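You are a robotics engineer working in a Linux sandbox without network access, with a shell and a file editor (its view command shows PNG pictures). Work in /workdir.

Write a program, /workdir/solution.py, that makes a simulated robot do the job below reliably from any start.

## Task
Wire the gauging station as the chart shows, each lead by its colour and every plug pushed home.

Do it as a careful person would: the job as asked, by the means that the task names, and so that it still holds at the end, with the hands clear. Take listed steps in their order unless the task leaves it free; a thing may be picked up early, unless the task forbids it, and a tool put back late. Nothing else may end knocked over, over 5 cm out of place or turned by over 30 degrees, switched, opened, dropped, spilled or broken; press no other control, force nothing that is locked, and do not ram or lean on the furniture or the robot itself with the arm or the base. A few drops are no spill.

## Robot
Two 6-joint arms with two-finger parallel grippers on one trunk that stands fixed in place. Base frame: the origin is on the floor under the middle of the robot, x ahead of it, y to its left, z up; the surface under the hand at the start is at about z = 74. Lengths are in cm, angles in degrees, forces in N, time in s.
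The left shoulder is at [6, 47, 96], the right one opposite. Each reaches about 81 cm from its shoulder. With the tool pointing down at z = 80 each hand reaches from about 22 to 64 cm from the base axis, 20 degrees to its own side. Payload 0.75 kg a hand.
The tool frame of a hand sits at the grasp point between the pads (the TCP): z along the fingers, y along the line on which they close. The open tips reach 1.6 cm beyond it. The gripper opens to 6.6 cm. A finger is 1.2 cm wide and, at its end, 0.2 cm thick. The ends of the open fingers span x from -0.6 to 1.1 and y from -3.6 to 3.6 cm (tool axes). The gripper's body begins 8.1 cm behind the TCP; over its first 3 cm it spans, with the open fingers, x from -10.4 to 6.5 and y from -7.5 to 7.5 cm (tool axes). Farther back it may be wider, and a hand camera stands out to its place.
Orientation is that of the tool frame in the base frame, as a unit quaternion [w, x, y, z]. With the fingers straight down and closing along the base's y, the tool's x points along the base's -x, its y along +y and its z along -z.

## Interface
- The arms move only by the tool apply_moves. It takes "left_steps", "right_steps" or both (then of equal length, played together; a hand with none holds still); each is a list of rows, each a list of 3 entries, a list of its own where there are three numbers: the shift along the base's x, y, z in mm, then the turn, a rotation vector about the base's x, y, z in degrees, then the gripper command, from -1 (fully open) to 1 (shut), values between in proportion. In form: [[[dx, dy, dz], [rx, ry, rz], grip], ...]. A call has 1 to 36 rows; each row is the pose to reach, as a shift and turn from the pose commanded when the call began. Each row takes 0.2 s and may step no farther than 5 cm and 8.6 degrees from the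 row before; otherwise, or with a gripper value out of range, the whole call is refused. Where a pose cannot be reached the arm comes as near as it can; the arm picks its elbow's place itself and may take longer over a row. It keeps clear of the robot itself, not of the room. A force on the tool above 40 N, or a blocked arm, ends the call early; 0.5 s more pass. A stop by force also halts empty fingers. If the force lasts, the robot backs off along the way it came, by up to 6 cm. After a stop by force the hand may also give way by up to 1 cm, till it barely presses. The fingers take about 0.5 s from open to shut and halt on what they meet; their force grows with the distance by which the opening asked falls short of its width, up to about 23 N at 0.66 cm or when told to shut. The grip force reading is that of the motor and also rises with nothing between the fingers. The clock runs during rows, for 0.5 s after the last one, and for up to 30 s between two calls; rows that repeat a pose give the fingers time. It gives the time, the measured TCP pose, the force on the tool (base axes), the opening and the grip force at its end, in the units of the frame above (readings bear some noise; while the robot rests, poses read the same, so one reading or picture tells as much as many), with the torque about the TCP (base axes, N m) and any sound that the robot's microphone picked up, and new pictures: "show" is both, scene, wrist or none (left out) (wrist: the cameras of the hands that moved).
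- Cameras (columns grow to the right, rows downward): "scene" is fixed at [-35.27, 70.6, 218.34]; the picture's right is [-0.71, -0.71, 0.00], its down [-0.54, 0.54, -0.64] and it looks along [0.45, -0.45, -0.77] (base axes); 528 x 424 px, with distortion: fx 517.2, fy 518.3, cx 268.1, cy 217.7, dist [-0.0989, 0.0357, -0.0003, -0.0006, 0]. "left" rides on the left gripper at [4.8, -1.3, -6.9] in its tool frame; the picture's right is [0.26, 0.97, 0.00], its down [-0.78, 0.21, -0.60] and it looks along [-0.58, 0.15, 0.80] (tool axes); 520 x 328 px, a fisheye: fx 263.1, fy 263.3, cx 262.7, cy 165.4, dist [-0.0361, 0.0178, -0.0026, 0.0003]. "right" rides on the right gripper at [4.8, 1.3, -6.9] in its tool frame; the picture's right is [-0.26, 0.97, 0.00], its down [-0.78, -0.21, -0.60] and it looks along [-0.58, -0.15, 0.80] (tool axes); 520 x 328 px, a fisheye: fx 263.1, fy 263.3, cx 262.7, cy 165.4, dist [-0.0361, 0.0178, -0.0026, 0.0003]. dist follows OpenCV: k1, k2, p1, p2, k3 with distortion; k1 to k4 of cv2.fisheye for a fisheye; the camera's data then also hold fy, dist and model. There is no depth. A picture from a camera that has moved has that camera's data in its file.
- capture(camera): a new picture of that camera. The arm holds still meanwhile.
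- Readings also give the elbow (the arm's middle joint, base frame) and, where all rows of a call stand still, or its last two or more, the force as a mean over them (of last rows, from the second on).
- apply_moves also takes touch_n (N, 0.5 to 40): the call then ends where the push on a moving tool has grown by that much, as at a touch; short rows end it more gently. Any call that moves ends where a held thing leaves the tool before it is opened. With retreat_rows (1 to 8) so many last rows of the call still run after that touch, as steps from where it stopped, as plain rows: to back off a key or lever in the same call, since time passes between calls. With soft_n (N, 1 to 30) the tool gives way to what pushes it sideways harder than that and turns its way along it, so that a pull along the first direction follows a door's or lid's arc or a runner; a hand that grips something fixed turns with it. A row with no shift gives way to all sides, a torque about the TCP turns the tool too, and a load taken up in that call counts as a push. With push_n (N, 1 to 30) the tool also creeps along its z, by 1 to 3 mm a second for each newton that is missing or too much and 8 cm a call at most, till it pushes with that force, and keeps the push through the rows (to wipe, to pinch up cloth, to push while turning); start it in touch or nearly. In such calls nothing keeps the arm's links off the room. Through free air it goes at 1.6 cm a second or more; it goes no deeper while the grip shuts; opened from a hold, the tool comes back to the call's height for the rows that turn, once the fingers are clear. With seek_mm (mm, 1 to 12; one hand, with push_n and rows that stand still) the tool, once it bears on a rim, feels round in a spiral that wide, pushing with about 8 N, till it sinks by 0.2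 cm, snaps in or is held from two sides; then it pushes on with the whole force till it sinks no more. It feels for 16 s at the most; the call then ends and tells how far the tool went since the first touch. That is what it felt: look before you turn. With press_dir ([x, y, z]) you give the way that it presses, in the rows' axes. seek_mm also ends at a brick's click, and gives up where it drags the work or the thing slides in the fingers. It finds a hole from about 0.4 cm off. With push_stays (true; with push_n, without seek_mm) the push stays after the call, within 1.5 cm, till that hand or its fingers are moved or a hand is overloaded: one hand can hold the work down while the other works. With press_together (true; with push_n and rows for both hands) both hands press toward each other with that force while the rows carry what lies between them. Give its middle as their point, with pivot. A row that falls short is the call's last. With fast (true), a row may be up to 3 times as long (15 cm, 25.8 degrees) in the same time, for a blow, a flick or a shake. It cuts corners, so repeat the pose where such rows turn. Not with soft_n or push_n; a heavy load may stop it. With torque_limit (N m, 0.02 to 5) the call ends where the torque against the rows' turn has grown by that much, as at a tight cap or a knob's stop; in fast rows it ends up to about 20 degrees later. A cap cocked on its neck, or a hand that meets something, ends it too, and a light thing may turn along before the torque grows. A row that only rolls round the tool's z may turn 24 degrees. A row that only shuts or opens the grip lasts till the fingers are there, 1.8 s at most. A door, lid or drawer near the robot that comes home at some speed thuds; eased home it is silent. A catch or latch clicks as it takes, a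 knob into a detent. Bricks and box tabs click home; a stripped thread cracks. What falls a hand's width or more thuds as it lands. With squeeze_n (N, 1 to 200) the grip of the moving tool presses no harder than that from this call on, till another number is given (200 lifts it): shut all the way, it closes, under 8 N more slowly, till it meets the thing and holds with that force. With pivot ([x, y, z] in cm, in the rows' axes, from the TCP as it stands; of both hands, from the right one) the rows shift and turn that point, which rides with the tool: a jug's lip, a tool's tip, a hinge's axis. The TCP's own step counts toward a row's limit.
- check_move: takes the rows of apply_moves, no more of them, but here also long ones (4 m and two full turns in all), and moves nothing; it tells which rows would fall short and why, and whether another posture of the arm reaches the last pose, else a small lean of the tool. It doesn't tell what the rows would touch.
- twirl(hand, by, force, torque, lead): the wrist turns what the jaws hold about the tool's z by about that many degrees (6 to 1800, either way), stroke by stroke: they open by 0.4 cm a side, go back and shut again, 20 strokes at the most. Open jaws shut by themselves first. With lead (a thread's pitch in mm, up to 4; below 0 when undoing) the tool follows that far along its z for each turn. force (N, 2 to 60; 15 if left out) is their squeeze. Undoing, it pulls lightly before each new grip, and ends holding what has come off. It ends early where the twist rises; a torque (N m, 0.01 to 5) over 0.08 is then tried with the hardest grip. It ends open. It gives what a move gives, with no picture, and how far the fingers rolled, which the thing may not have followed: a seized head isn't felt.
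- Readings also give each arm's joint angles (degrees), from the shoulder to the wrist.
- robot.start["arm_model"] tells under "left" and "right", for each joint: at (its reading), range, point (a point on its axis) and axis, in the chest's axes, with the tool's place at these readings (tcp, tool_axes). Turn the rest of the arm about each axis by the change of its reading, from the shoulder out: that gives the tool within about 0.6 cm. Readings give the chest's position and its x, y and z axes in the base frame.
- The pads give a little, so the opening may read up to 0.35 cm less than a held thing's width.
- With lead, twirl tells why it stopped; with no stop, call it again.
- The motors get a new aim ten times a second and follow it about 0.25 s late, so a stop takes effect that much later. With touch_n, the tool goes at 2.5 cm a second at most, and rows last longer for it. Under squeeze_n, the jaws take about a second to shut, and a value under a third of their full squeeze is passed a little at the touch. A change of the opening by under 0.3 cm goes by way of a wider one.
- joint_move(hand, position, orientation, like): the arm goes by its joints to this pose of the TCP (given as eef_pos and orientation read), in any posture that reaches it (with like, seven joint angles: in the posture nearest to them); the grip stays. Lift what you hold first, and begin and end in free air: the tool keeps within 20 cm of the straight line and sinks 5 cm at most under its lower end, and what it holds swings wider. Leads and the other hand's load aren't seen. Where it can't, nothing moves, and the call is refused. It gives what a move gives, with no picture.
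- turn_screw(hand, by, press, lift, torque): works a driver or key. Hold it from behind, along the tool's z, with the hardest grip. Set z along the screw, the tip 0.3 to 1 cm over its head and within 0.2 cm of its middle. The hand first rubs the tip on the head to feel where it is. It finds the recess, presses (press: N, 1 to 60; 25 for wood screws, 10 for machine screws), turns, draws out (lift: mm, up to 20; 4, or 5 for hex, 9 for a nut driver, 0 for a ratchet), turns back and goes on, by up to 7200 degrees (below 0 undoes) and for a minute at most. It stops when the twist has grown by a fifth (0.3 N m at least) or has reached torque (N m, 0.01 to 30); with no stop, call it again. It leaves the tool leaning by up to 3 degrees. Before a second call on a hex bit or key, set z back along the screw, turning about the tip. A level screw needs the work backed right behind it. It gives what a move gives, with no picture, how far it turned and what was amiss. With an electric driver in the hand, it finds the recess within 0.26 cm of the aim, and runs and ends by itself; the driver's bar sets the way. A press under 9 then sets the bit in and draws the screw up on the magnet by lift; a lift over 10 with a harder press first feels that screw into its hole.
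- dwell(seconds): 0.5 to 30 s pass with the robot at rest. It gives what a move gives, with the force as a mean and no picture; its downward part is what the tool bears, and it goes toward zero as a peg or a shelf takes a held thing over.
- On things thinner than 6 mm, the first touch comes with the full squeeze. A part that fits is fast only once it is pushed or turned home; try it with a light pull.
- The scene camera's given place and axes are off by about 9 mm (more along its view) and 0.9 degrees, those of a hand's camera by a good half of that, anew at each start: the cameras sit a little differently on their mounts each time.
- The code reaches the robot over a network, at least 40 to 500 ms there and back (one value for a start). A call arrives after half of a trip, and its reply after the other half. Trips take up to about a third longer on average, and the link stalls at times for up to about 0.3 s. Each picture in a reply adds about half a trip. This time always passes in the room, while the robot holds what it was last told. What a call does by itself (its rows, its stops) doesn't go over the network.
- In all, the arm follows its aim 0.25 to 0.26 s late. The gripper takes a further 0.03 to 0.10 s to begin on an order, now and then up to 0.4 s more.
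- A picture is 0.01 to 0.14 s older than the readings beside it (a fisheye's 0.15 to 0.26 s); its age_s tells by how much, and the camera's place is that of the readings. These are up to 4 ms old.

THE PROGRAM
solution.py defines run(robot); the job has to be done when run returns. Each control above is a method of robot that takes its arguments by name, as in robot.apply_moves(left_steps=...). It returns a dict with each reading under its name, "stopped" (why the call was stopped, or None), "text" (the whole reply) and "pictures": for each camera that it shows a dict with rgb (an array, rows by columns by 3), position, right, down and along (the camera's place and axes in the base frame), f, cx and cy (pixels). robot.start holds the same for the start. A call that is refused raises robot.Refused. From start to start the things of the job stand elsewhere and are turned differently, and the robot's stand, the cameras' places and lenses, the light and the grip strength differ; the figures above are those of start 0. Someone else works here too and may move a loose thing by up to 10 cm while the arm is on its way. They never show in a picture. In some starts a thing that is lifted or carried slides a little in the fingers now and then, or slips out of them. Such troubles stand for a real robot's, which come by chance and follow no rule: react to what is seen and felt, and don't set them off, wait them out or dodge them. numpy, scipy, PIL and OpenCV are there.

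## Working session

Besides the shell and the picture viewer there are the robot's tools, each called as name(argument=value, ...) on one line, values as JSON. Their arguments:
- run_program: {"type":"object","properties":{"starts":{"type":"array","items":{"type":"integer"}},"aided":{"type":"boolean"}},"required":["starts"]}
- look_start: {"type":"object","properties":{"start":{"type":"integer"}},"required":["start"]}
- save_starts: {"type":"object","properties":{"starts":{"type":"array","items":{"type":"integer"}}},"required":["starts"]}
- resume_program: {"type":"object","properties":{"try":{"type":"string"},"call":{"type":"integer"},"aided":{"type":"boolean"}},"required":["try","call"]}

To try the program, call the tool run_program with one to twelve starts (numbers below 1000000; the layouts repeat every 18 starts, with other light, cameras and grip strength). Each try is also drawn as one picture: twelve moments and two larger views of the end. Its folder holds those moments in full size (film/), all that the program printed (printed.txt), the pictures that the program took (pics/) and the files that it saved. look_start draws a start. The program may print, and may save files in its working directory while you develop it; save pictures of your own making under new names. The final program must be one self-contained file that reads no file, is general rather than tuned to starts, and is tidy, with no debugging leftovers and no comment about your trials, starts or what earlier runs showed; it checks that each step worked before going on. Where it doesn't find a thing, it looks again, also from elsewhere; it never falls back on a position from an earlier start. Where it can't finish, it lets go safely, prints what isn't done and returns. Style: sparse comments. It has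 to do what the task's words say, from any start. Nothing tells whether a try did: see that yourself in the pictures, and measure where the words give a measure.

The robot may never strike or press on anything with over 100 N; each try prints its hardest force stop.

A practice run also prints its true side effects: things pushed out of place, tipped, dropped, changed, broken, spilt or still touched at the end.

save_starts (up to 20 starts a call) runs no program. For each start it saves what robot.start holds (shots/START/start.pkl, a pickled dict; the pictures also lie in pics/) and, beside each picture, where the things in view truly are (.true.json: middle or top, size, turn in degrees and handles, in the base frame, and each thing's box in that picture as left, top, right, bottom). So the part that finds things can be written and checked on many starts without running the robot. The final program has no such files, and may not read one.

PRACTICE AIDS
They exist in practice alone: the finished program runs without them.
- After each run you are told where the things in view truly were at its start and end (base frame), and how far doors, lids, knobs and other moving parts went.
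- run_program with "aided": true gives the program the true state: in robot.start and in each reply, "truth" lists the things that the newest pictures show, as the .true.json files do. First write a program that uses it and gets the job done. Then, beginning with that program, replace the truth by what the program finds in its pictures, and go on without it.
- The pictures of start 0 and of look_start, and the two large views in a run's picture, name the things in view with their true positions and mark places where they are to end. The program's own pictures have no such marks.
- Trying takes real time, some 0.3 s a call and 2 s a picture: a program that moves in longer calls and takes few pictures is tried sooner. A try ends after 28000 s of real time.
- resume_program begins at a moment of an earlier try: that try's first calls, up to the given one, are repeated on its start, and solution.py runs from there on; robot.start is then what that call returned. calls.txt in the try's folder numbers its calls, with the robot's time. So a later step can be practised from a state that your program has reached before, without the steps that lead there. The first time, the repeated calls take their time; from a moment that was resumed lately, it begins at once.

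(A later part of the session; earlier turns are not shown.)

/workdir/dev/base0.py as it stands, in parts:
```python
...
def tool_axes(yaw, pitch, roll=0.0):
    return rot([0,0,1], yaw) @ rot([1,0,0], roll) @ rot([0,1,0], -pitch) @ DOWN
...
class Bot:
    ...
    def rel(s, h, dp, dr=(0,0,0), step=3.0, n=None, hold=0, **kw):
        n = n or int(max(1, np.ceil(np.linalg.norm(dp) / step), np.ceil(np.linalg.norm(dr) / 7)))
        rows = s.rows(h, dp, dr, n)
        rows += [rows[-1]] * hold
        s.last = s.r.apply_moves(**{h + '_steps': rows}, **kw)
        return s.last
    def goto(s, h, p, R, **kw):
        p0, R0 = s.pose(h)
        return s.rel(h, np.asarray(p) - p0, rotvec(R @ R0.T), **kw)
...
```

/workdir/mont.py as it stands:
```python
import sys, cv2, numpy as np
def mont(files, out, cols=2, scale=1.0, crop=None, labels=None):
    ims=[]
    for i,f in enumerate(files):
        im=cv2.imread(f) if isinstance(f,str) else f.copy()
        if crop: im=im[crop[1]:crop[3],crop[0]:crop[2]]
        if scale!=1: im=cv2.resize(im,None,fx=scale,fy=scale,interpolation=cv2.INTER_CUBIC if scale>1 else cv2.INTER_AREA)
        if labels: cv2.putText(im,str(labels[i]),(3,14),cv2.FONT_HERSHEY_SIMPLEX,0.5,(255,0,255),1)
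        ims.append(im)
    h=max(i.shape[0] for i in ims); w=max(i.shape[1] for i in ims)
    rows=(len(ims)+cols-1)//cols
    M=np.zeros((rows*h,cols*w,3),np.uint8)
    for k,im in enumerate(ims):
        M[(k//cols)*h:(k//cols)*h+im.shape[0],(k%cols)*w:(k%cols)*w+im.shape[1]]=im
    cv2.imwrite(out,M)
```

run_program(starts=[0,4,8,14], aided=true)

```text
start 0: the program ran to its end; ended at 143 s after 130 calls; force stops 0; side effects: none; picture: runs/007_start0/film.png
truly, at the start (base frame, cm): red lead middle [36.6, 6.6, 74.3]; red plug middle [34.9, 29.0, 74.7], turned -98.0 degrees; red plug middle [38.2, -15.8, 74.7], turned 7.0 degrees; yellow lead middle [41.8, -1.1, 74.5]; yellow plug middle [32.3, 18.8, 74.8], turned 127.0 degrees; yellow plug middle [47.9, -22.6, 74.7], turned -61.0 degrees; blue lead middle [29.8, 7.1, 74.3]; blue plug middle [30.7, 23.5, 74.7], turned 69.0 degrees; blue plug middle [29.0, -9.4, 74.7], turned -77.0 degrees; green lead middle [43.0, -9.5, 74.4]; green plug middle [47.7, 6.1, 74.7], turned -177.0 degrees; green plug middle [34.4, -23.3, 74.8], turned -134.0 degrees; white lead middle [38.4, -17.6, 74.3]; white plug middle [34.3, 2.2, 74.8], turned 111.0 degrees; white plug middle [38.5, -38.0, 74.7], turned 128.0 degrees; wiring chart middle [76.0, -15.7, 92.3], turned -89.0 degrees
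truly, at the end (base frame, cm): red lead middle [36.6, 6.6, 74.3]; red plug middle [34.9, 29.0, 74.7], turned -98.0 degrees; red plug middle [38.2, -15.8, 74.7], turned 7.0 degrees; yellow lead middle [41.8, -1.1, 74.5]; yellow plug middle [32.3, 18.8, 74.8], turned 127.0 degrees; yellow plug middle [47.9, -22.6, 74.7], turned -61.0 degrees; blue lead middle [29.8, 7.1, 74.3]; blue plug middle [30.7, 23.5, 74.7], turned 69.0 degrees; blue plug middle [29.0, -9.4, 74.7], turned -77.0 degrees; green lead middle [43.0, -9.5, 74.4]; green plug middle [47.7, 6.1, 74.7], turned -177.0 degrees; green plug middle [34.4, -23.3, 74.8], turned -134.0 degrees; white lead middle [38.4, -17.6, 74.3]; white plug middle [34.3, 2.2, 74.8], turned 111.0 degrees; white plug middle [38.5, -38.0, 74.7], turned 128.0 degrees; wiring chart middle [76.0, -15.7, 92.3], turned -89.0 degrees

start 4: the program ran to its end; ended at 149 s after 130 calls; force stops 0; side effects: none; picture: runs/007_start4/film.png
truly, at the start (base frame, cm): red lead middle [44.3, -1.9, 74.3]; red plug middle [39.5, 20.1, 74.7], turned -54.0 degrees; red plug middle [47.3, -24.1, 74.7], turned 83.0 degrees; yellow lead middle [47.0, 3.6, 74.3]; yellow plug middle [44.2, 25.9, 74.7], turned -136.0 degrees; yellow plug middle [49.4, -18.7, 74.7], turned 61.0 degrees; blue lead middle [41.8, 2.3, 74.5]; blue plug middle [51.7, 15.1, 74.8], turned 40.0 degrees; blue plug middle [36.2, -12.9, 74.7], turned -164.0 degrees; green lead middle [41.2, -9.9, 74.4]; green plug middle [39.5, 6.5, 74.8], turned 96.0 degrees; green plug middle [43.1, -26.2, 74.7], turned -53.0 degrees; white lead middle [50.6, -20.9, 74.3]; white plug middle [51.2, -0.4, 74.7], turned -102.0 degrees; white plug middle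 [49.3, -41.4, 74.7], turned 141.0 degrees
truly, at the end (base frame, cm): red lead middle [44.3, -1.9, 74.3]; red plug middle [39.5, 20.1, 74.7], turned -54.0 degrees; red plug middle [47.3, -24.1, 74.7], turned 83.0 degrees; yellow lead middle [47.0, 3.6, 74.3]; yellow plug middle [44.2, 25.9, 74.7], turned -136.0 degrees; yellow plug middle [49.4, -18.7, 74.7], turned 61.0 degrees; blue lead middle [41.8, 2.3, 74.5]; blue plug middle [51.7, 15.1, 74.8], turned 40.0 degrees; blue plug middle [36.2, -12.9, 74.7], turned -164.0 degrees; green lead middle [41.2, -9.9, 74.4]; green plug middle [39.5, 6.5, 74.8], turned 96.0 degrees; green plug middle [43.1, -26.2, 74.7], turned -53.0 degrees; white lead middle [50.6, -20.9, 74.3]; white plug middle [51.2, -0.4, 74.7], turned -102.0 degrees; white plug middle [49.3, -41.4, 74.7], turned 141.0 degrees; wiring chart middle [79.9, -3.0, 92.3], turned -91.0 degrees

start 8: the program ran to its end; ended at 180 s after 130 calls; force stops 0; side effects: none; picture: runs/007_start8/film.png
truly, at the start (base frame, cm): red lead middle [40.8, -2.4, 74.3]; red plug middle [40.2, 20.1, 74.7], turned -74.0 degrees; red plug middle [41.4, -24.9, 74.7], turned 56.0 degrees; yellow lead middle [53.1, -1.6, 74.3]; yellow plug middle [52.9, 20.8, 74.7], turned -98.0 degrees; yellow plug middle [53.4, -24.1, 74.7], turned 81.0 degrees; blue lead middle [36.5, -3.5, 74.3]; blue plug middle [37.7, 12.9, 74.7], turned 98.0 degrees; blue plug middle [35.4, -19.9, 74.7], turned -76.0 degrees; green lead middle [49.5, -22.5, 74.3]; green plug middle [44.7, -6.8, 74.7], turned -72.0 degrees; green plug middle [54.3, -38.3, 74.7], turned 107.0 degrees; white lead middle [51.6, -7.8, 74.5]; white plug middle [55.3, 12.4, 74.8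], turned 78.0 degrees; white plug middle [49.0, -28.1, 74.8], turned -97.0 degrees
truly, at the end (base frame, cm): red lead middle [40.8, -2.4, 74.3]; red plug middle [40.2, 20.1, 74.7], turned -74.0 degrees; red plug middle [41.4, -24.9, 74.7], turned 56.0 degrees; yellow lead middle [53.1, -1.6, 74.3]; yellow plug middle [52.9, 20.8, 74.7], turned -98.0 degrees; yellow plug middle [53.4, -24.1, 74.7], turned 81.0 degrees; blue lead middle [36.5, -3.5, 74.3]; blue plug middle [37.7, 12.9, 74.7], turned 98.0 degrees; blue plug middle [35.4, -19.9, 74.7], turned -76.0 degrees; green lead middle [49.5, -22.5, 74.3]; green plug middle [44.7, -6.8, 74.7], turned -72.0 degrees; green plug middle [54.3, -38.3, 74.7], turned 107.0 degrees; white lead middle [51.6, -7.8, 74.5]; white plug middle [55.3, 12.4, 74.8], turned 78.0 degrees; white plug middle [49.0, -28.1, 74.8], turned -97.0 degrees; wiring chart middle [80.3, -9.1, 92.3], turned -94.0 degrees

start 14: the program ran to its end; ended at 160 s after 130 calls; force stops 0; side effects: none; picture: runs/007_start14/film.png
truly, at the start (base frame, cm): red lead middle [41.8, -5.2, 74.3]; red plug middle [43.1, 16.2, 74.7], turned 0.0 degrees; red plug middle [38.1, -26.8, 74.7], turned 120.0 degrees; yellow lead middle [38.7, 3.9, 74.4]; yellow plug middle [38.8, 26.3, 74.7], turned 37.0 degrees; yellow plug middle [42.0, -18.1, 74.8], turned -69.0 degrees; blue lead middle [22.9, 3.7, 74.3]; blue plug middle [23.5, 20.2, 74.7], turned 101.0 degrees; blue plug middle [22.3, -12.7, 74.7], turned -74.0 degrees; green lead middle [29.4, -13.0, 74.3]; green plug middle [30.3, 3.5, 74.7], turned 101.0 degrees; green plug middle [28.5, -29.4, 74.7], turned -63.0 degrees; white lead middle [43.6, -16.5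, 74.4]; white plug middle [41.3, 3.7, 74.8], turned 105.0 degrees; white plug middle [44.4, -36.9, 74.7], turned -22.0 degrees; wiring chart middle [73.2, -11.0, 92.3], turned -80.0 degrees
truly, at the end (base frame, cm): red lead middle [41.8, -5.2, 74.3]; red plug middle [43.1, 16.2, 74.7], turned 0.0 degrees; red plug middle [38.1, -26.8, 74.7], turned 120.0 degrees; yellow lead middle [38.7, 3.9, 74.4]; yellow plug middle [38.8, 26.3, 74.7], turned 37.0 degrees; yellow plug middle [42.0, -18.1, 74.8], turned -69.0 degrees; blue lead middle [22.9, 3.7, 74.3]; blue plug middle [23.5, 20.2, 74.7], turned 101.0 degrees; blue plug middle [22.3, -12.7, 74.7], turned -74.0 degrees; green lead middle [29.4, -13.0, 74.3]; green plug middle [30.3, 3.5, 74.7], turned 101.0 degrees; white lead middle [43.6, -16.5, 74.4]; white plug middle [41.3, 3.7, 74.8], turned 105.0 degrees; white plug middle [44.4, -36.9, 74.7], turned -22.0 degrees; wiring chart middle [73.2, -11.0, 92.3], turned -80.0 degrees; folded blue work shirt middle [42.0, 76.3, 76.9], turned -89.0 degrees
```

```bash
cd /workdir; ls runs
```

```text
002_start7
003_start0
004_start0
005_start0
006_start0
007_start0
007_start14
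007_start4
007_start8
```

```bash
cd /workdir; cat > dev/kin0.py <<'EOF'
import numpy as np
from scipy.spatial.transform import Rotation as Rot
L1, L2, L3, BEND = 30.594, 30.0, 20.0, np.radians(11.31)
def Rz(a): c, s = np.cos(a), np.sin(a); return np.array([[c, -s, 0], [s, c, 0], [0, 0, 1.]])
def Ry(a): c, s = np.cos(a), np.sin(a); return np.array([[c, 0, s], [0, 1., 0], [-s, 0, c]])
SH = {'left': np.array([6., 47, 96]), 'right': np.array([6., -47, 96])}
def fk(h, q, full=False):
    A = Rz(q[0]); E = SH[h] + L1 * (A @ Ry(q[1] + BEND))[:, 2]
    F = A @ Ry(q[1] + q[2]); W = E + L2 * F[:, 2]
    G = F @ Rz(q[3]); R = G @ Ry(q[4]) @ Rz(q[5]); p = W + L3 * R[:, 2]
    if not full: return p, R
    ax = np.array([[0, 0, 1], A[:, 1], A[:, 1], F[:, 2], G[:, 1], R[:, 2]]); pt = np.array([SH[h], SH[h], E, W, W, W])
    return p, R, np.vstack([np.cross(ax, p - pt).T, ax.T])
def ik(h, p, R):
    w = p - L3 * R[:, 2] - SH[h]; a = np.arctan2(w[1], w[0]); d = np.linalg.norm(w)
    cs = (L1 * L1 + d * d - L2 * L2) / (2 * L1 * d)
    if abs(cs) > 1: return None
    b = np.arctan2(np.hypot(w[0], w[1]), w[2]) - np.arccos(cs)
    c = np.arccos(np.clip((d * d - L1 * L1 - L2 * L2) / (2 * L1 * L2), -1, 1))
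    M = (Rz(a) @ Ry(b + c)).T @ R
    return np.array([a, b - BEND, c + BEND, np.arctan2(M[1, 2], M[0, 2]), np.arccos(M[2, 2]), np.arctan2(M[2, 1], -M[2, 0])])
def joints(h, r):
    j = np.radians(r[h + '_joint angles']); s = -1 if h == 'left' else 1
    return np.array([s * j[0], j[1], j[3], s * j[4], j[5], s * j[6]])
def quat_mat(q): return Rot.from_quat([q[1], q[2], q[3], q[0]]).as_matrix()
EOF
cat > dev/a3.py <<'EOF'
import sys; sys.path.insert(0,'dev')
from kin0 import *; import pickle
import matplotlib
EOF
python3 dev/a3.py; cat > dev/a3.py <<'EOF'
import sys; sys.path.insert(0,'dev')
from kin0 import *; import pickle
np.set_printoptions(precision=2,suppress=True,linewidth=200)
for st in (0,8):
    mv=pickle.load(open(f'runs/007_start{st}/moves.pkl','rb'))
    E=[]
    prev={}
    for i,(h,(p,R),r) in enumerate(mv):
        q=joints(h,r); pf,Rf=fk(h,q)
        E.append(np.r_[pf-r[h+'_eef_pos'],np.degrees(Rot.from_matrix(Rf@quat_mat(r[h+'_orientation']).T).as_rotvec())])
        qc=ik(h,p,R)
        if qc is None: print('unreach',h,p); continue
        if h in prev and h=='left' and (st==0 or i<20): print(i,h,'dq',np.degrees(q-prev[h]),'lag',np.degrees(qc-q))
        prev[h]=q
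    print(np.mean(E,0),np.std(E,0))
EOF
python3 dev/a3.py
```

```text
2 left dq [ -9.9  27.7 -38.2 -11.   20.  -10.6] lag [ 0.01  0.38 -0.58 -0.09  0.3  -0.03]
3 left dq [ -6.1 -22.9  63.9  70.1 -60.4 -49.9] lag [-0.46  0.17 -0.3  -0.1   0.45 -0.77]
4 left dq [ -7.1  10.8 -11.1  10.2  -7.8   1. ] lag [-0.35  1.13 -1.21  0.73  0.54 -1.15]
5 left dq [ -9.   20.9 -35.5 -16.7  27.4   0.6] lag [-0.16  1.07 -2.18 -0.8   1.38  0.49]
6 left dq [ 22.4  -6.2  -5.9 -48.2  14.4  48. ] lag [-0.12  0.05 -1.47 -0.16  0.87  0.02]
7 left dq [ 10.8  -9.2  23.2   6.6  -5.1 -72.2] lag [ 0.72 -0.57  0.16 -0.97 -0.87  0.56]
8 left dq [ -8.1  16.7 -29.9  -6.1  12.1 -19.6] lag [ 0.64 -0.11  0.38 -1.34 -1.49  0.52]
9 left dq [ -1.   -6.8  14.2   3.6 -18.4  91.3] lag [ 0.   -0.49 -0.73  0.16  0.54 -0.23]
10 left dq [  2.5   8.7 -15.9 -19.3   2.4  90.1] lag [-0.25  0.06 -0.44  1.38 -0.93 -0.77]
unreach left [42. -8. 88.]
12 left dq [ -6.4 -16.6  32.9   1.8 -10.6   4.3] lag [-1.21  0.07 -1.    1.38 -1.73 -1.48]
13 left dq [  -6.5   -0.7   -0.3   19.3    1.  -107.7] lag [-1.17  2.2  -3.09  0.51  1.12 -0.63]
14 left dq [  1.9   0.1  -0.1  -2.9  13.9 -85.3] lag [-0.32  1.31 -1.67 -1.04 -0.11  0.41]
15 left dq [ 14.1  -4.2   7.7  11.9 -25.   94.6] lag [-1.3   0.55 -1.46  1.1   0.35 -1.61]
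16 left dq [-14.3  16.4 -27.3   5.7  11.6 -13.8] lag [-0.94  2.35 -4.    0.62  1.93 -0.72]
17 left dq [ -4.9  15.1 -27.8  -1.6  13.6   0.7] lag [-0.45  3.45 -6.53  0.04  2.96  0.72]
18 left dq [ -3.6 -17.3  24.  -17.1  -3.   30.6] lag [-0.82  0.72 -2.66  0.3   1.17 -0.32]
19 left dq [ 15.1  -4.9  16.   13.4 -14.2 -23.9] lag [-1.15  0.73 -2.07  0.92  0.54 -1.01]
20 left dq [ 0.1 -0.2  0.5 -0.4 -0.5  0.7] lag [-0.97  0.62 -2.09  0.82  0.57 -1.07]
21 left dq [0.1 0.  0.  0.  0.  0. ] lag [-1.09  0.95 -2.5   0.83  0.68 -0.81]
22 left dq [ 0.8 -0.6  0.4  0.   0.   0.8] lag [-1.04  0.45 -1.91  0.57  0.53 -0.84]
23 left dq [-0.7  0.   1.   1.3 -1.2 -1.9] lag [-1.13  0.76 -2.15  0.53  0.92 -0.73]
24 left dq [-0.3  0.  -1.  -1.6  1.2  1. ] lag [-1.07  0.98 -2.71  0.54  0.72 -0.73]
25 left dq [-3.7 -1.9  1.7  1.6  1.3 -6. ] lag [-0.87  0.73 -2.12  0.59  1.26 -0.61]
26 left dq [ 2.1  4.9 -7.9  0.9  3.9  3.1] lag [-0.77  1.88 -3.01  0.15  1.1   0.03]
27 left dq [ 0.  -0.7  2.7 -0.6 -3.3 -0.1] lag [-0.91  0.24 -1.8   0.61  0.49 -1.01]
28 left dq [ 2.6 -0.1  1.9 -1.9 -0.1  4.9] lag [-1.21  1.04 -1.66  0.44  1.06 -0.94]
29 left dq [-3.5 -2.2 -0.8 -1.5  3.3 -1.4] lag [-0.93  0.33 -2.82  0.28  1.03 -0.7 ]
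30 left dq [ 0.3  2.  -2.4  3.7  1.  -1.6] lag [-0.65  2.   -3.15  0.44  1.29 -0.19]
31 left dq [ 2.  -0.6  3.4 -1.3 -5.5  0.3] lag [-0.73  0.35 -2.04 -0.18  0.55  0.14]
32 left dq [ 0.1 -0.3  0.3 -0.2 -0.1  0.2] lag [-0.89  0.23 -1.75  0.39  0.38 -0.48]
33 left dq [-0.1 -0.4  0.9  0.  -0.3 -0.2] lag [-0.94  0.36 -2.06  0.35  0.45 -0.42]
34 left dq [ 0.1  0.  -0.1  0.   0.3  0.4] lag [-0.93  0.81 -3.37  0.3   1.45 -0.33]
35 left dq [-0.5 -0.4  1.6  0.9 -1.7 -1.8] lag [-1.3   0.56 -2.09  1.13  0.6  -1.15]
36 left dq [-0.2  0.  -2.  -0.1  1.2  0. ] lag [-1.17  1.91 -3.22  0.37  1.09 -0.61]
37 left dq [ 1.3 -0.9  2.  -1.6 -0.4  2.4] lag [-1.12  0.53 -2.01  0.42  0.8  -0.46]
38 left dq [-1.  -0.2  0.6  1.8 -1.2 -0.9] lag [-1.16  0.46 -1.9   0.8   0.62 -1.07]
39 left dq [ 1.4 -0.1 -0.5  0.1  3.4  0.6] lag [-1.02  1.15 -2.96  0.59  1.11 -0.67]
40 left dq [-2.1  0.  -3.5 -1.5  7.4  0. ] lag [-0.98  2.05 -3.79  0.06  1.82 -0.52]
41 left dq [ 4.5  4.5 -6.5  1.9 -3.2  1.7] lag [-1.    2.19 -3.8   0.29  1.26 -0.13]
42 left dq [-3.6 -4.8 10.2 -5.3 -6.6 -1.2] lag [-1.03  0.62 -2.31  0.43  0.64 -0.91]
43 left dq [ 38.1 -56.6  34.6 -14.1  23.   47.5] lag [-3.7   0.76  1.09  1.25 -1.5  -3.4 ]
[ 0.02  0.   -0.04  0.01  0.03  0.01] [0.02 0.04 0.03 0.07 0.05 0.08]
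2 left dq [ -9.9  26.9 -37.2 -11.2  19.2 -10.5] lag [ 0.11  0.78 -0.98 -0.09  0.6   0.07]
3 left dq [ -5.8 -22.5  63.2  69.  -60.2 -49. ] lag [-0.66  0.17 -0.    1.    0.55 -1.57]
4 left dq [ -7.2  10.8 -11.   11.3  -8.    0.3] lag [-0.45  1.13 -1.01  0.73  0.84 -1.25]
5 left dq [ -9.3  21.  -35.4 -16.5  27.8   0.4] lag [ 0.04  0.97 -2.08 -1.    1.28  0.59]
6 left dq [ 22.8  -6.5  -5.5 -48.9  14.3  48.5] lag [-0.32  0.25 -1.77  0.34  0.87 -0.38]
7 left dq [ 10.8  -8.9  22.9   7.1  -5.3 -72.5] lag [ 0.52 -0.67  0.16 -0.97 -0.67  0.46]
8 left dq [ -8.   16.  -28.9  -6.1  11.6 -19.4] lag [ 0.34  0.49 -0.62 -1.34 -0.79  0.22]
9 left dq [ -1.2  -6.2  13.5   3.5 -17.7  91.1] lag [-0.1  -0.49 -1.03  0.26  0.54 -0.33]
10 left dq [  2.7   8.8 -16.6 -19.1   2.8  90.2] lag [-0.55 -0.04 -0.04  1.28 -1.33 -0.97]
unreach left [42. -8. 88.]
12 left dq [ -6.8 -17.1  33.9   1.8 -11.6   3.7] lag [-1.11  0.47 -1.6   1.28 -1.13 -1.08]
13 left dq [  -6.4   -0.6   -0.4   19.2    1.4 -107. ] lag [-1.17  2.5  -3.59  0.51  1.32 -0.93]
14 left dq [  2.    0.3  -0.4  -2.6  14.  -85.8] lag [-0.42  1.41 -1.87 -1.34 -0.01  0.61]
15 left dq [ 14.2  -4.1   7.9  11.8 -25.2  94.5] lag [-1.5   0.55 -1.86  0.9   0.65 -1.31]
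16 left dq [-14.5  16.7 -27.6   5.6  11.8 -14.1] lag [-0.94  2.05 -4.1   0.52  2.03 -0.12]
17 left dq [ -4.8  15.3 -28.6  -1.8  14.    1.2] lag [-0.55  2.95 -5.83  0.14  2.66  0.82]
18 left dq [ -3.5 -18.   25.4 -17.3  -3.5  30.7] lag [-1.02  0.92 -3.36  0.6   1.37 -0.32]
19 left dq [ 15.   -4.5  16.   13.5 -15.1 -23.5] lag [-1.34  0.76 -2.73  0.91  1.28 -1.26]
[ 0.03  0.   -0.04 -0.    0.04  0.  ] [0.02 0.04 0.03 0.07 0.07 0.08]Traceback (most recent call last):
  File "/workdir/dev/a3.py", line 3, in <module>
    import matplotlib
ModuleNotFoundError: No module named 'matplotlib'
```

```bash
cd /workdir; cat > dev/a3.py <<'EOF'
import sys; sys.path.insert(0,'dev')
from kin0 import *; import pickle
np.set_printoptions(precision=2,suppress=True,linewidth=200)
for st in (0,):
    mv=pickle.load(open(f'runs/007_start{st}/moves.pkl','rb'))
    for i,(h,(p,R),r) in enumerate(mv):
        if h=='left' and i<23 or 43<i<70:
            q=joints(h,r); pf,Rf,J=fk(h,q,True); J[:3]/=100
            tau=J.T@np.r_[r[h+'_wrist_force'],r[h+'_torque']]
            print(i,h[0],p-r[h+'_eef_pos'],np.degrees(Rot.from_matrix(R@quat_mat(r[h+'_orientation']).T).as_rotvec()).round(1),'tau',-tau)
EOF
python3 dev/a3.py
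```

```text
1 l [0.06 0.   0.05] [ 0.1 -0.3 -0.1] tau [0.13 0.22 4.23 0.01 2.46 0.01]
2 l [ 0.06 -0.13 -0.1 ] [ 0.1  0.3 -0. ] tau [ 0.88 -1.38 -4.57 -0.22 -2.88  0.  ]
3 l [-0.06 -0.28  0.04] [-0.3 -0.1  0.4] tau [ 0.91 -0.65  3.33 -0.57  1.53  0.07]
4 l [ 0.19 -0.6  -0.17] [-0.1 -0.4  0.3] tau [-1.2   0.92 -2.33  0.54 -1.53  0.15]
5 l [ 0.06 -0.52  0.03] [-0.1  0.2  0.7] tau [-2.1  -0.53 -3.89  0.75 -2.47 -0.02]
6 l [ 0.18 -0.42  0.64] [-0.3 -0.2 -0. ] tau [-0.19 -2.8  -3.58 -0.02 -1.31 -0.02]
7 l [ 0.3  -0.02  0.22] [-1.6 -0.3  0.4] tau [ 0.51  0.4   4.55 -0.02  2.73  0.06]
8 l [ 0.28 -0.23 -0.24] [-1.8  0.1  0.3] tau [-1.06 -1.65 -4.92 -0.34 -3.09 -0.03]
9 l [ 0.32 -0.2   0.76] [-0.4 -0.6  0.2] tau [ 0.61  0.01  5.04 -0.17  3.46 -0.05]
10 l [ 0.5  -0.22  0.08] [ 0.2 -1.8  0.2] tau [ 0.44 -1.87 -5.05 -0.37 -3.16 -0.03]
11 l [-0.09 -1.22  0.11] [-0.5 -1.1 -0.6] tau [ 0.98 -0.62 -1.82  0.13 -2.6  -0.05]
12 l [ 0.31 -1.22  0.36] [-1.1 -2.3 -0.4] tau [-0.06 -0.27  4.06  0.35  2.5   0.08]
13 l [ 0.06 -1.45 -0.26] [ 0.3 -0.2 -0.7] tau [-0.43 -1.05 -4.07  0.27 -2.05  0.06]
14 l [ 0.02 -1.05 -0.35] [-1.   0.6 -0.3] tau [ 0.38  0.66  1.49 -0.01  0.88 -0.02]
15 l [ 0.22 -1.15  0.38] [-0.3 -1.1 -0.4] tau [ 0.69 -0.92  2.78 -0.21  1.82 -0.09]
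16 l [ 0.23 -1.39 -0.11] [ 0.4 -0.6  0.2] tau [-1.02 -1.06 -4.3   0.53 -2.53  0.1 ]
17 l [ 0.3  -1.23  0.01] [ 0.1 -0.4 -0.1] tau [-1.8  -2.26 -5.53  0.21 -4.16 -0.03]
18 l [-0.16 -1.08  0.72] [-0.7 -0.6 -0.5] tau [ 0.13  0.4   5.13 -0.19  3.97  0.01]
19 l [ 0.17 -1.31  0.47] [-0.5 -1.2 -0.5] tau [ 0.22 -0.08  3.5  -0.28  2.15  0.  ]
20 l [ 0.27 -1.21  0.57] [-0.5 -1.2 -0.3] tau [ 1.06 -0.21  4.15 -0.27  2.63 -0.08]
21 l [ 0.28 -1.39  0.5 ] [-0.4 -1.2 -0.6] tau [ 0.01 -0.68  0.39  0.1   0.48  0.05]
22 l [ 0.14 -1.19  0.55] [-0.5 -1.  -0.2] tau [ 1.17 -0.41  4.24 -0.25  2.87 -0.06]
44 r [ 0.41  0.07 -0.11] [ 0.   0.2 -0.1] tau [ 0.26 -0.7  -3.35  0.33 -1.52  0.05]
45 r [0.18 0.06 0.01] [0.1 0.2 0.2] tau [-0.65 -0.9  -4.15  0.22 -2.36 -0.04]
46 r [ 0.12  0.16 -0.03] [ 0.1  0.1 -0.1] tau [-0.68  0.19  2.75  0.39  0.9  -0.08]
47 r [ 0.4   0.48 -0.05] [ 0.2 -0.1 -0.1] tau [ 0.73  0.6  -2.14 -0.47 -0.89 -0.1 ]
48 r [0.43 0.58 0.13] [ 0.6  0.3 -0.6] tau [ 1.8   0.47 -2.69 -0.35 -1.81  0.07]
49 r [0.24 0.24 0.23] [ 0.2  0.3 -0.1] tau [ 0.21 -1.11 -3.84  0.03 -2.09  0.02]
50 r [ 0.27 -0.05  0.32] [ 1.2 -0.8 -0.4] tau [-0.36 -0.09  3.81  0.05  2.55 -0.06]
51 r [ 0.33  0.52 -0.04] [ 1.4 -0.3 -0.4] tau [ 0.27 -0.82 -4.21  0.07 -2.55  0.04]
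52 r [0.3  0.07 0.73] [ 0.7 -0.7 -0.1] tau [-0.43 -0.41  4.03  0.2   2.7   0.08]
53 r [0.44 0.29 0.23] [-0.2 -1.2 -0.1] tau [-1.25 -1.01 -4.21  0.08 -2.52  0.04]
54 r [0.6  0.4  0.29] [ 0.3 -1.3 -0.3] tau [-1.03 -1.31 -4.65  0.29 -3.64  0.06]
55 r [0.12 0.07 0.43] [ 0.1 -1.9 -0.2] tau [ 0.49 -0.4   3.25 -0.21  2.   -0.09]
56 r [ 0.25  0.48 -0.04] [-0.2  0.1 -0. ] tau [ 0.53 -0.67 -3.75 -0.18 -1.93 -0.05]
57 r [ 0.21  0.2  -0.14] [ 1.7  0.1 -0.7] tau [ 0.01 -0.51 -1.84 -0.03 -0.75  0.04]
58 r [0.24 0.05 0.46] [ 0.3 -0.5 -0.2] tau [-0.34 -0.35  3.03  0.32  1.64  0.08]
59 r [0.42 0.32 0.28] [ 0.2  0.1 -0.3] tau [ 0.86 -0.23 -3.09 -0.38 -1.75 -0.08]
60 r [0.32 0.37 0.27] [ 0.3  0.2 -0.5] tau [ 0.98 -1.01 -4.46 -0.29 -2.87  0.07]
61 r [0.11 0.14 0.88] [ 0.8 -0.4  0. ] tau [-0.41 -0.78  3.73  0.14  3.05  0.04]
62 r [-0.05  0.04 -0.01] [-0.3  0.3 -0. ] tau [ 0.34  1.76  2.43  0.31  0.73 -0.05]
63 r [ 0.05 -0.02  0.14] [ 0.2  0.3 -0.4] tau [-0.21  0.11  0.61  0.1   0.53  0.06]
64 r [-0.02  0.15  0.22] [ 0.2  0.  -0. ] tau [-0.24  0.83  2.65  0.1   1.28 -0.09]
65 r [0.16 0.01 0.19] [ 0.3  0.1 -0.3] tau [-0.6   0.77  2.44  0.18  1.12  0.05]
66 r [0.07 0.07 0.24] [ 0.3 -0.2 -0. ] tau [-0.41  0.46  2.67  0.08  1.32 -0.06]
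67 r [0.37 0.31 0.6 ] [ 0.8 -0.6 -0.3] tau [-0.29 -0.98 -0.85 -0.18 -0.33 -0.  ]
68 r [0.23 0.04 0.75] [ 0.8 -1.  -0.2] tau [-0.98 -0.74  3.43 -0.05  2.18 -0.08]
69 r [0.4  0.42 0.05] [0.3 0.3 0. ] tau [ 0.85 -0.53 -3.56 -0.02 -1.96  0.07]
```

```bash
cd /workdir; cat > dev/exp5.py <<'EOF'
def run(robot):
    b = Bot(robot)
    moves = []
    def rec(h, dp, dr, tag, **kw):
        r = b.rel(h, dp, dr, **kw)
        moves.append((h, tag, np.array(dp, float), np.array(dr, float), {k: v for k, v in r.items() if k.startswith(h + '_') or k in ('t', 'stopped')}))
    def jstep(h, dq, tag, **kw):
        q = joints(h, b.last); p, R, J = fk(h, q, True); t = J @ np.radians(dq)
        rec(h, t[:3], np.degrees(t[3:]), tag, **kw)
    b.goto('left', [28, 42, 100], tool_axes(0, 10))
    h = 'right'
    for pos, pitch in (([44, -38, 86], 15), ([46, -8, 86], 25)):
        b.goto(h, pos, tool_axes(0, pitch)); rec(h, [0,0,0], [0,0,0], 'init')
        for st in (0.2, 0.6):
            for sg in (1, -1, -1, 1):
                for i in range(int(2.4 / st + 0.01)):
                    jstep(h, sg * st * np.array([0.5, 1, -1, 1, 1, 1]), st, n=1)
        rec(h, [0,0,0], [0,0,0], 'wait', n=10)
    pickle.dump(moves, open('moves.pkl', 'wb'))
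EOF
cat dev/base0.py dev/kin0.py dev/exp5.py > solution.py
```

```text
(no output)
```

run_program(starts=[0])

```text
start 0: the program ran to its end; ended at 113 s after 135 calls; force stops 0; side effects: none; picture: runs/008_start0/film.png
truly, at the start (base frame, cm): red lead middle [36.6, 6.6, 74.3]; red plug middle [34.9, 29.0, 74.7], turned -98.0 degrees; red plug middle [38.2, -15.8, 74.7], turned 7.0 degrees; yellow lead middle [41.8, -1.1, 74.5]; yellow plug middle [32.3, 18.8, 74.8], turned 127.0 degrees; yellow plug middle [47.9, -22.6, 74.7], turned -61.0 degrees; blue lead middle [29.8, 7.1, 74.3]; blue plug middle [30.7, 23.5, 74.7], turned 69.0 degrees; blue plug middle [29.0, -9.4, 74.7], turned -77.0 degrees; green lead middle [43.0, -9.5, 74.4]; green plug middle [47.7, 6.1, 74.7], turned -177.0 degrees; green plug middle [34.4, -23.3, 74.8], turned -134.0 degrees; white lead middle [38.4, -17.6, 74.3]; white plug middle [34.3, 2.2, 74.8], turned 111.0 degrees; white plug middle [38.5, -38.0, 74.7], turned 128.0 degrees; wiring chart middle [76.0, -15.7, 92.3], turned -89.0 degrees
truly, at the end (base frame, cm): red lead middle [36.6, 6.6, 74.3]; red plug middle [34.9, 29.0, 74.7], turned -98.0 degrees; red plug middle [38.2, -15.8, 74.7], turned 7.0 degrees; yellow lead middle [41.8, -1.1, 74.5]; yellow plug middle [32.3, 18.8, 74.8], turned 127.0 degrees; yellow plug middle [47.9, -22.6, 74.7], turned -61.0 degrees; blue lead middle [29.8, 7.1, 74.3]; blue plug middle [30.7, 23.5, 74.7], turned 69.0 degrees; blue plug middle [29.0, -9.4, 74.7], turned -77.0 degrees; green lead middle [43.0, -9.5, 74.4]; green plug middle [47.7, 6.1, 74.7], turned -177.0 degrees; green plug middle [34.4, -23.3, 74.8], turned -134.0 degrees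; white lead middle [38.4, -17.6, 74.3]; white plug middle [34.3, 2.2, 74.8], turned 111.0 degrees; white plug middle [38.5, -38.0, 74.7], turned 128.0 degrees; wiring chart middle [76.0, -15.7, 92.3], turned -89.0 degrees
```

```bash
cd /workdir; cat > dev/a4.py <<'EOF'
import sys; sys.path.insert(0,'dev')
from kin0 import *; import pickle
np.set_printoptions(precision=2,suppress=True,linewidth=200)
mv=pickle.load(open(f'runs/008_start0/moves.pkl','rb'))
for i,(h,tag,dp,dr,r) in enumerate(mv):
    q=joints(h,r)
    if tag=='init': q0=q; qc=q.copy(); print('init',np.degrees(q))
    else:
        p,R=fk(h,qc); qc=ik(h,p+dp,Rot.from_rotvec(np.radians(dr)).as_matrix()@R)
    if i<50 and i%2==0 or 50<=i<67 or i>114: print(i,tag,'cmd',np.degrees(qc-q0)[1].round(1),'lag',np.degrees(qc-q).round(1),r[h+'_wrist_force'])
EOF
python3 dev/a4.py
```

```text
init [ 14.9   9.1 120.3  -5.6  35.8  18.9]
0 init cmd 0.0 lag [0. 0. 0. 0. 0. 0.] [0.6, 0.7, 4.7]
2 0.2 cmd 0.4 lag [-0.1  0.1 -0.4  0.6  0.1 -0.6] [-5.5, -0.2, 1.7]
4 0.2 cmd 0.8 lag [-0.  -0.  -0.8  0.8  0.3 -0.8] [-8.8, -3.6, 1.3]
6 0.2 cmd 1.2 lag [-0.  -0.  -0.8  0.6  0.2 -0.5] [-8.8, -3.3, 1.5]
8 0.2 cmd 1.6 lag [-0.1  0.3 -1.   0.2  0.3 -0.1] [-9.5, -3.8, -0.9]
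10 0.2 cmd 2.0 lag [-0.3  0.3 -1.   0.5  0.3 -0.6] [-6.2, -2.1, 2.4]
12 0.2 cmd 2.4 lag [-0.3  0.3 -1.   0.3  0.4 -0.5] [-8.7, -2.0, 0.8]
14 0.2 cmd 2.0 lag [-0.5 -0.3 -0.5  0.1  0.2 -0.6] [-1.6, 0.1, 0.8]
16 0.2 cmd 1.6 lag [-0.6 -0.7 -0.1  0.3  0.1 -1.1] [3.8, 1.2, -1.6]
18 0.2 cmd 1.2 lag [-0.5 -1.1  0.1  0.3 -0.1 -0.7] [10.2, 3.2, -4.1]
20 0.2 cmd 0.8 lag [-0.2 -1.2 -0.  -0.1  0.1  0.1] [12.1, 3.5, -3.8]
22 0.2 cmd 0.4 lag [-0.2 -1.1 -0.   0.5 -0.1 -0.4] [10.6, 2.9, -3.8]
24 0.2 cmd 0.0 lag [-0.3 -1.  -0.   0.1 -0.  -0.1] [10.4, 3.1, -2.2]
26 0.2 cmd -0.4 lag [-0.3 -1.3  0.2 -0.2 -0.  -0.4] [9.5, 3.2, -4.3]
28 0.2 cmd -0.8 lag [-0.5 -1.3  0.1  0.5 -0.1 -0.5] [11.1, 3.1, -4.5]
30 0.2 cmd -1.2 lag [-0.3 -1.2  0.1  0.1 -0.2 -0.6] [11.8, 3.6, -3.4]
32 0.2 cmd -1.6 lag [-0.2 -1.   0.  -0.3 -0.1 -0.1] [9.2, 3.0, -2.5]
34 0.2 cmd -2.0 lag [-0.4 -1.1  0.2 -0.2 -0.3 -0.2] [10.2, 3.0, -4.3]
36 0.2 cmd -2.4 lag [-0.5 -1.1  0.   0.2 -0.  -0.5] [8.9, 2.9, -5.3]
38 0.2 cmd -2.0 lag [-0.2 -0.6 -0.4  0.7  0.1 -0.5] [2.7, 0.0, -1.3]
40 0.2 cmd -1.6 lag [-0.4 -0.2 -0.8  1.   0.2 -1. ] [-6.3, -1.6, -1.6]
42 0.2 cmd -1.2 lag [-0.2  0.1 -0.9  0.3  0.4 -0.2] [-7.2, -1.7, 1.2]
44 0.2 cmd -0.8 lag [-0.2  0.2 -1.   0.2  0.5 -0.3] [-9.3, -0.7, 1.5]
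46 0.2 cmd -0.4 lag [-0.2  0.1 -0.9  0.6  0.4 -0.6] [-8.5, -3.2, 0.6]
48 0.2 cmd 0.0 lag [-0.2  0.1 -1.   0.8  0.3 -1.2] [-9.9, -3.3, 0.6]
50 0.6 cmd 1.2 lag [-0.3 -0.  -0.8  0.7  0.5 -0.6] [-9.8, -2.7, 0.1]
51 0.6 cmd 1.8 lag [-0.3 -0.  -0.8  0.8  0.5 -0.9] [-9.9, -3.4, 0.0]
52 0.6 cmd 2.4 lag [-0.1 -0.1 -0.6  0.5  0.3 -0.6] [-9.1, -3.1, 0.3]
53 0.6 cmd 1.8 lag [-0.4 -0.7 -0.   0.3 -0.2 -0.9] [2.4, 0.8, -0.8]
54 0.6 cmd 1.2 lag [-0.3 -1.  -0.2  0.1  0.2 -0.5] [11.5, 4.2, -3.2]
55 0.6 cmd 0.6 lag [-0.4 -1.2  0.   0.2  0.1 -0.6] [11.4, 3.5, -4.0]
56 0.6 cmd 0.0 lag [-0.3 -1.1  0.   0.2  0.1 -0.8] [11.3, 3.5, -3.2]
57 0.6 cmd -0.6 lag [-0.5 -1.2  0.1 -0.  -0.  -0.5] [11.3, 3.9, -4.0]
58 0.6 cmd -1.2 lag [-0.4 -1.3  0.1 -0.  -0.  -0.7] [11.7, 3.6, -3.9]
59 0.6 cmd -1.8 lag [-0.2 -1.1  0.1 -0.2 -0.1  0.1] [11.6, 2.9, -3.6]
60 0.6 cmd -2.4 lag [-0.4 -1.1  0.1 -0.2 -0.2 -0.2] [11.3, 3.9, -3.6]
61 0.6 cmd -1.8 lag [-0.  -0.5 -0.5  0.3  0.3 -0.2] [0.8, -0.8, -2.8]
62 0.6 cmd -1.2 lag [-0.   0.1 -0.9  0.6  0.4 -0.3] [-8.3, -4.0, 1.4]
63 0.6 cmd -0.6 lag [-0.1  0.1 -0.8  0.5  0.1 -0.3] [-9.4, -3.4, 0.6]
64 0.6 cmd 0.0 lag [-0.1  0.1 -0.6  0.5 -0.1 -0.2] [-8.6, -3.5, 0.7]
65 wait cmd 0.0 lag [-0.1  0.  -0.5  0.4 -0.2 -0.2] [-7.9, -2.3, 0.7]
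init [ 50.8  37.4  77.3 -24.9  51.9  63.7]
66 init cmd 0.0 lag [0. 0. 0. 0. 0. 0.] [-8.2, -12.2, 1.7]
115 0.6 cmd 0.7 lag [-0.1 -0.  -0.2  0.7  0.2 -0.7] [-9.9, -11.2, 0.1]
116 0.6 cmd 1.3 lag [-0.2 -0.1  0.2  0.4 -0.3 -0.5] [-7.2, -9.6, 2.1]
117 0.6 cmd 1.9 lag [ 0.  -0.1  0.3  0.4 -0.1 -0.4] [-9.5, -12.6, 1.2]
118 0.6 cmd 2.5 lag [-0.1 -0.   0.1  0.7  0.  -0.6] [-9.3, -12.4, 1.0]
119 0.6 cmd 1.9 lag [-0.4 -0.6  0.7  0.1 -0.3 -0.7] [3.7, 5.5, 0.3]
120 0.6 cmd 1.3 lag [-0.3 -1.2  1.2  0.1 -0.6 -0.8] [7.2, 10.2, -1.0]
121 0.6 cmd 0.7 lag [-0.5 -1.8  1.3  0.2 -0.7 -1.1] [10.0, 14.6, -3.2]
122 0.6 cmd 0.1 lag [-0.4 -1.7  0.9  0.1 -0.6 -0.9] [11.6, 15.0, -4.2]
123 0.6 cmd -0.5 lag [-0.3 -1.8  1.2 -0.1 -0.7 -0.5] [12.0, 14.3, -5.1]
124 0.6 cmd -1.0 lag [-0.3 -1.6  0.7 -0.1 -0.  -0.6] [10.8, 15.1, -4.0]
125 0.6 cmd -1.6 lag [-0.4 -1.8  1.  -0.2 -0.3 -0.8] [11.8, 14.2, -4.3]
126 0.6 cmd -2.2 lag [-0.2 -1.7  1.  -0.1 -0.3 -0.3] [12.1, 14.4, -5.2]
127 0.6 cmd -1.6 lag [ 0.  -1.1  0.3  0.6  0.2 -0.4] [0.8, 0.3, -3.3]
128 0.6 cmd -1.0 lag [ 0.  -0.5  0.1  0.1  0.  -0.2] [-6.9, -8.9, -1.2]
129 0.6 cmd -0.4 lag [-0.1 -0.   0.   0.3  0.  -0.4] [-9.2, -12.3, 1.0]
130 0.6 cmd 0.2 lag [-0.2 -0.  -0.1  0.6  0.1 -0.6] [-9.5, -12.2, 0.0]
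131 wait cmd 0.2 lag [-0.2 -0.   0.   0.6  0.1 -0.6] [-8.1, -10.2, 2.3]
```

```bash
cd /workdir; cat > dev/a5.py <<'EOF'
import sys; sys.path.insert(0,'dev'); sys.path.insert(0,'.')
from cam0 import *; import pickle
from mont import mont
log=pickle.load(open('runs/007_start8/log.pkl','rb'))
V=[l for l in log if l[0]=='view']
ims=[V[i][2]['pictures'][V[i][1]]['rgb'][...,::-1].copy() for i in (1,2,3,7,9,13,17,18,19,20,24,28)]
mont(ims,'v/c.png',3)
EOF
python3 dev/a5.py
```

```text
(no output)
```

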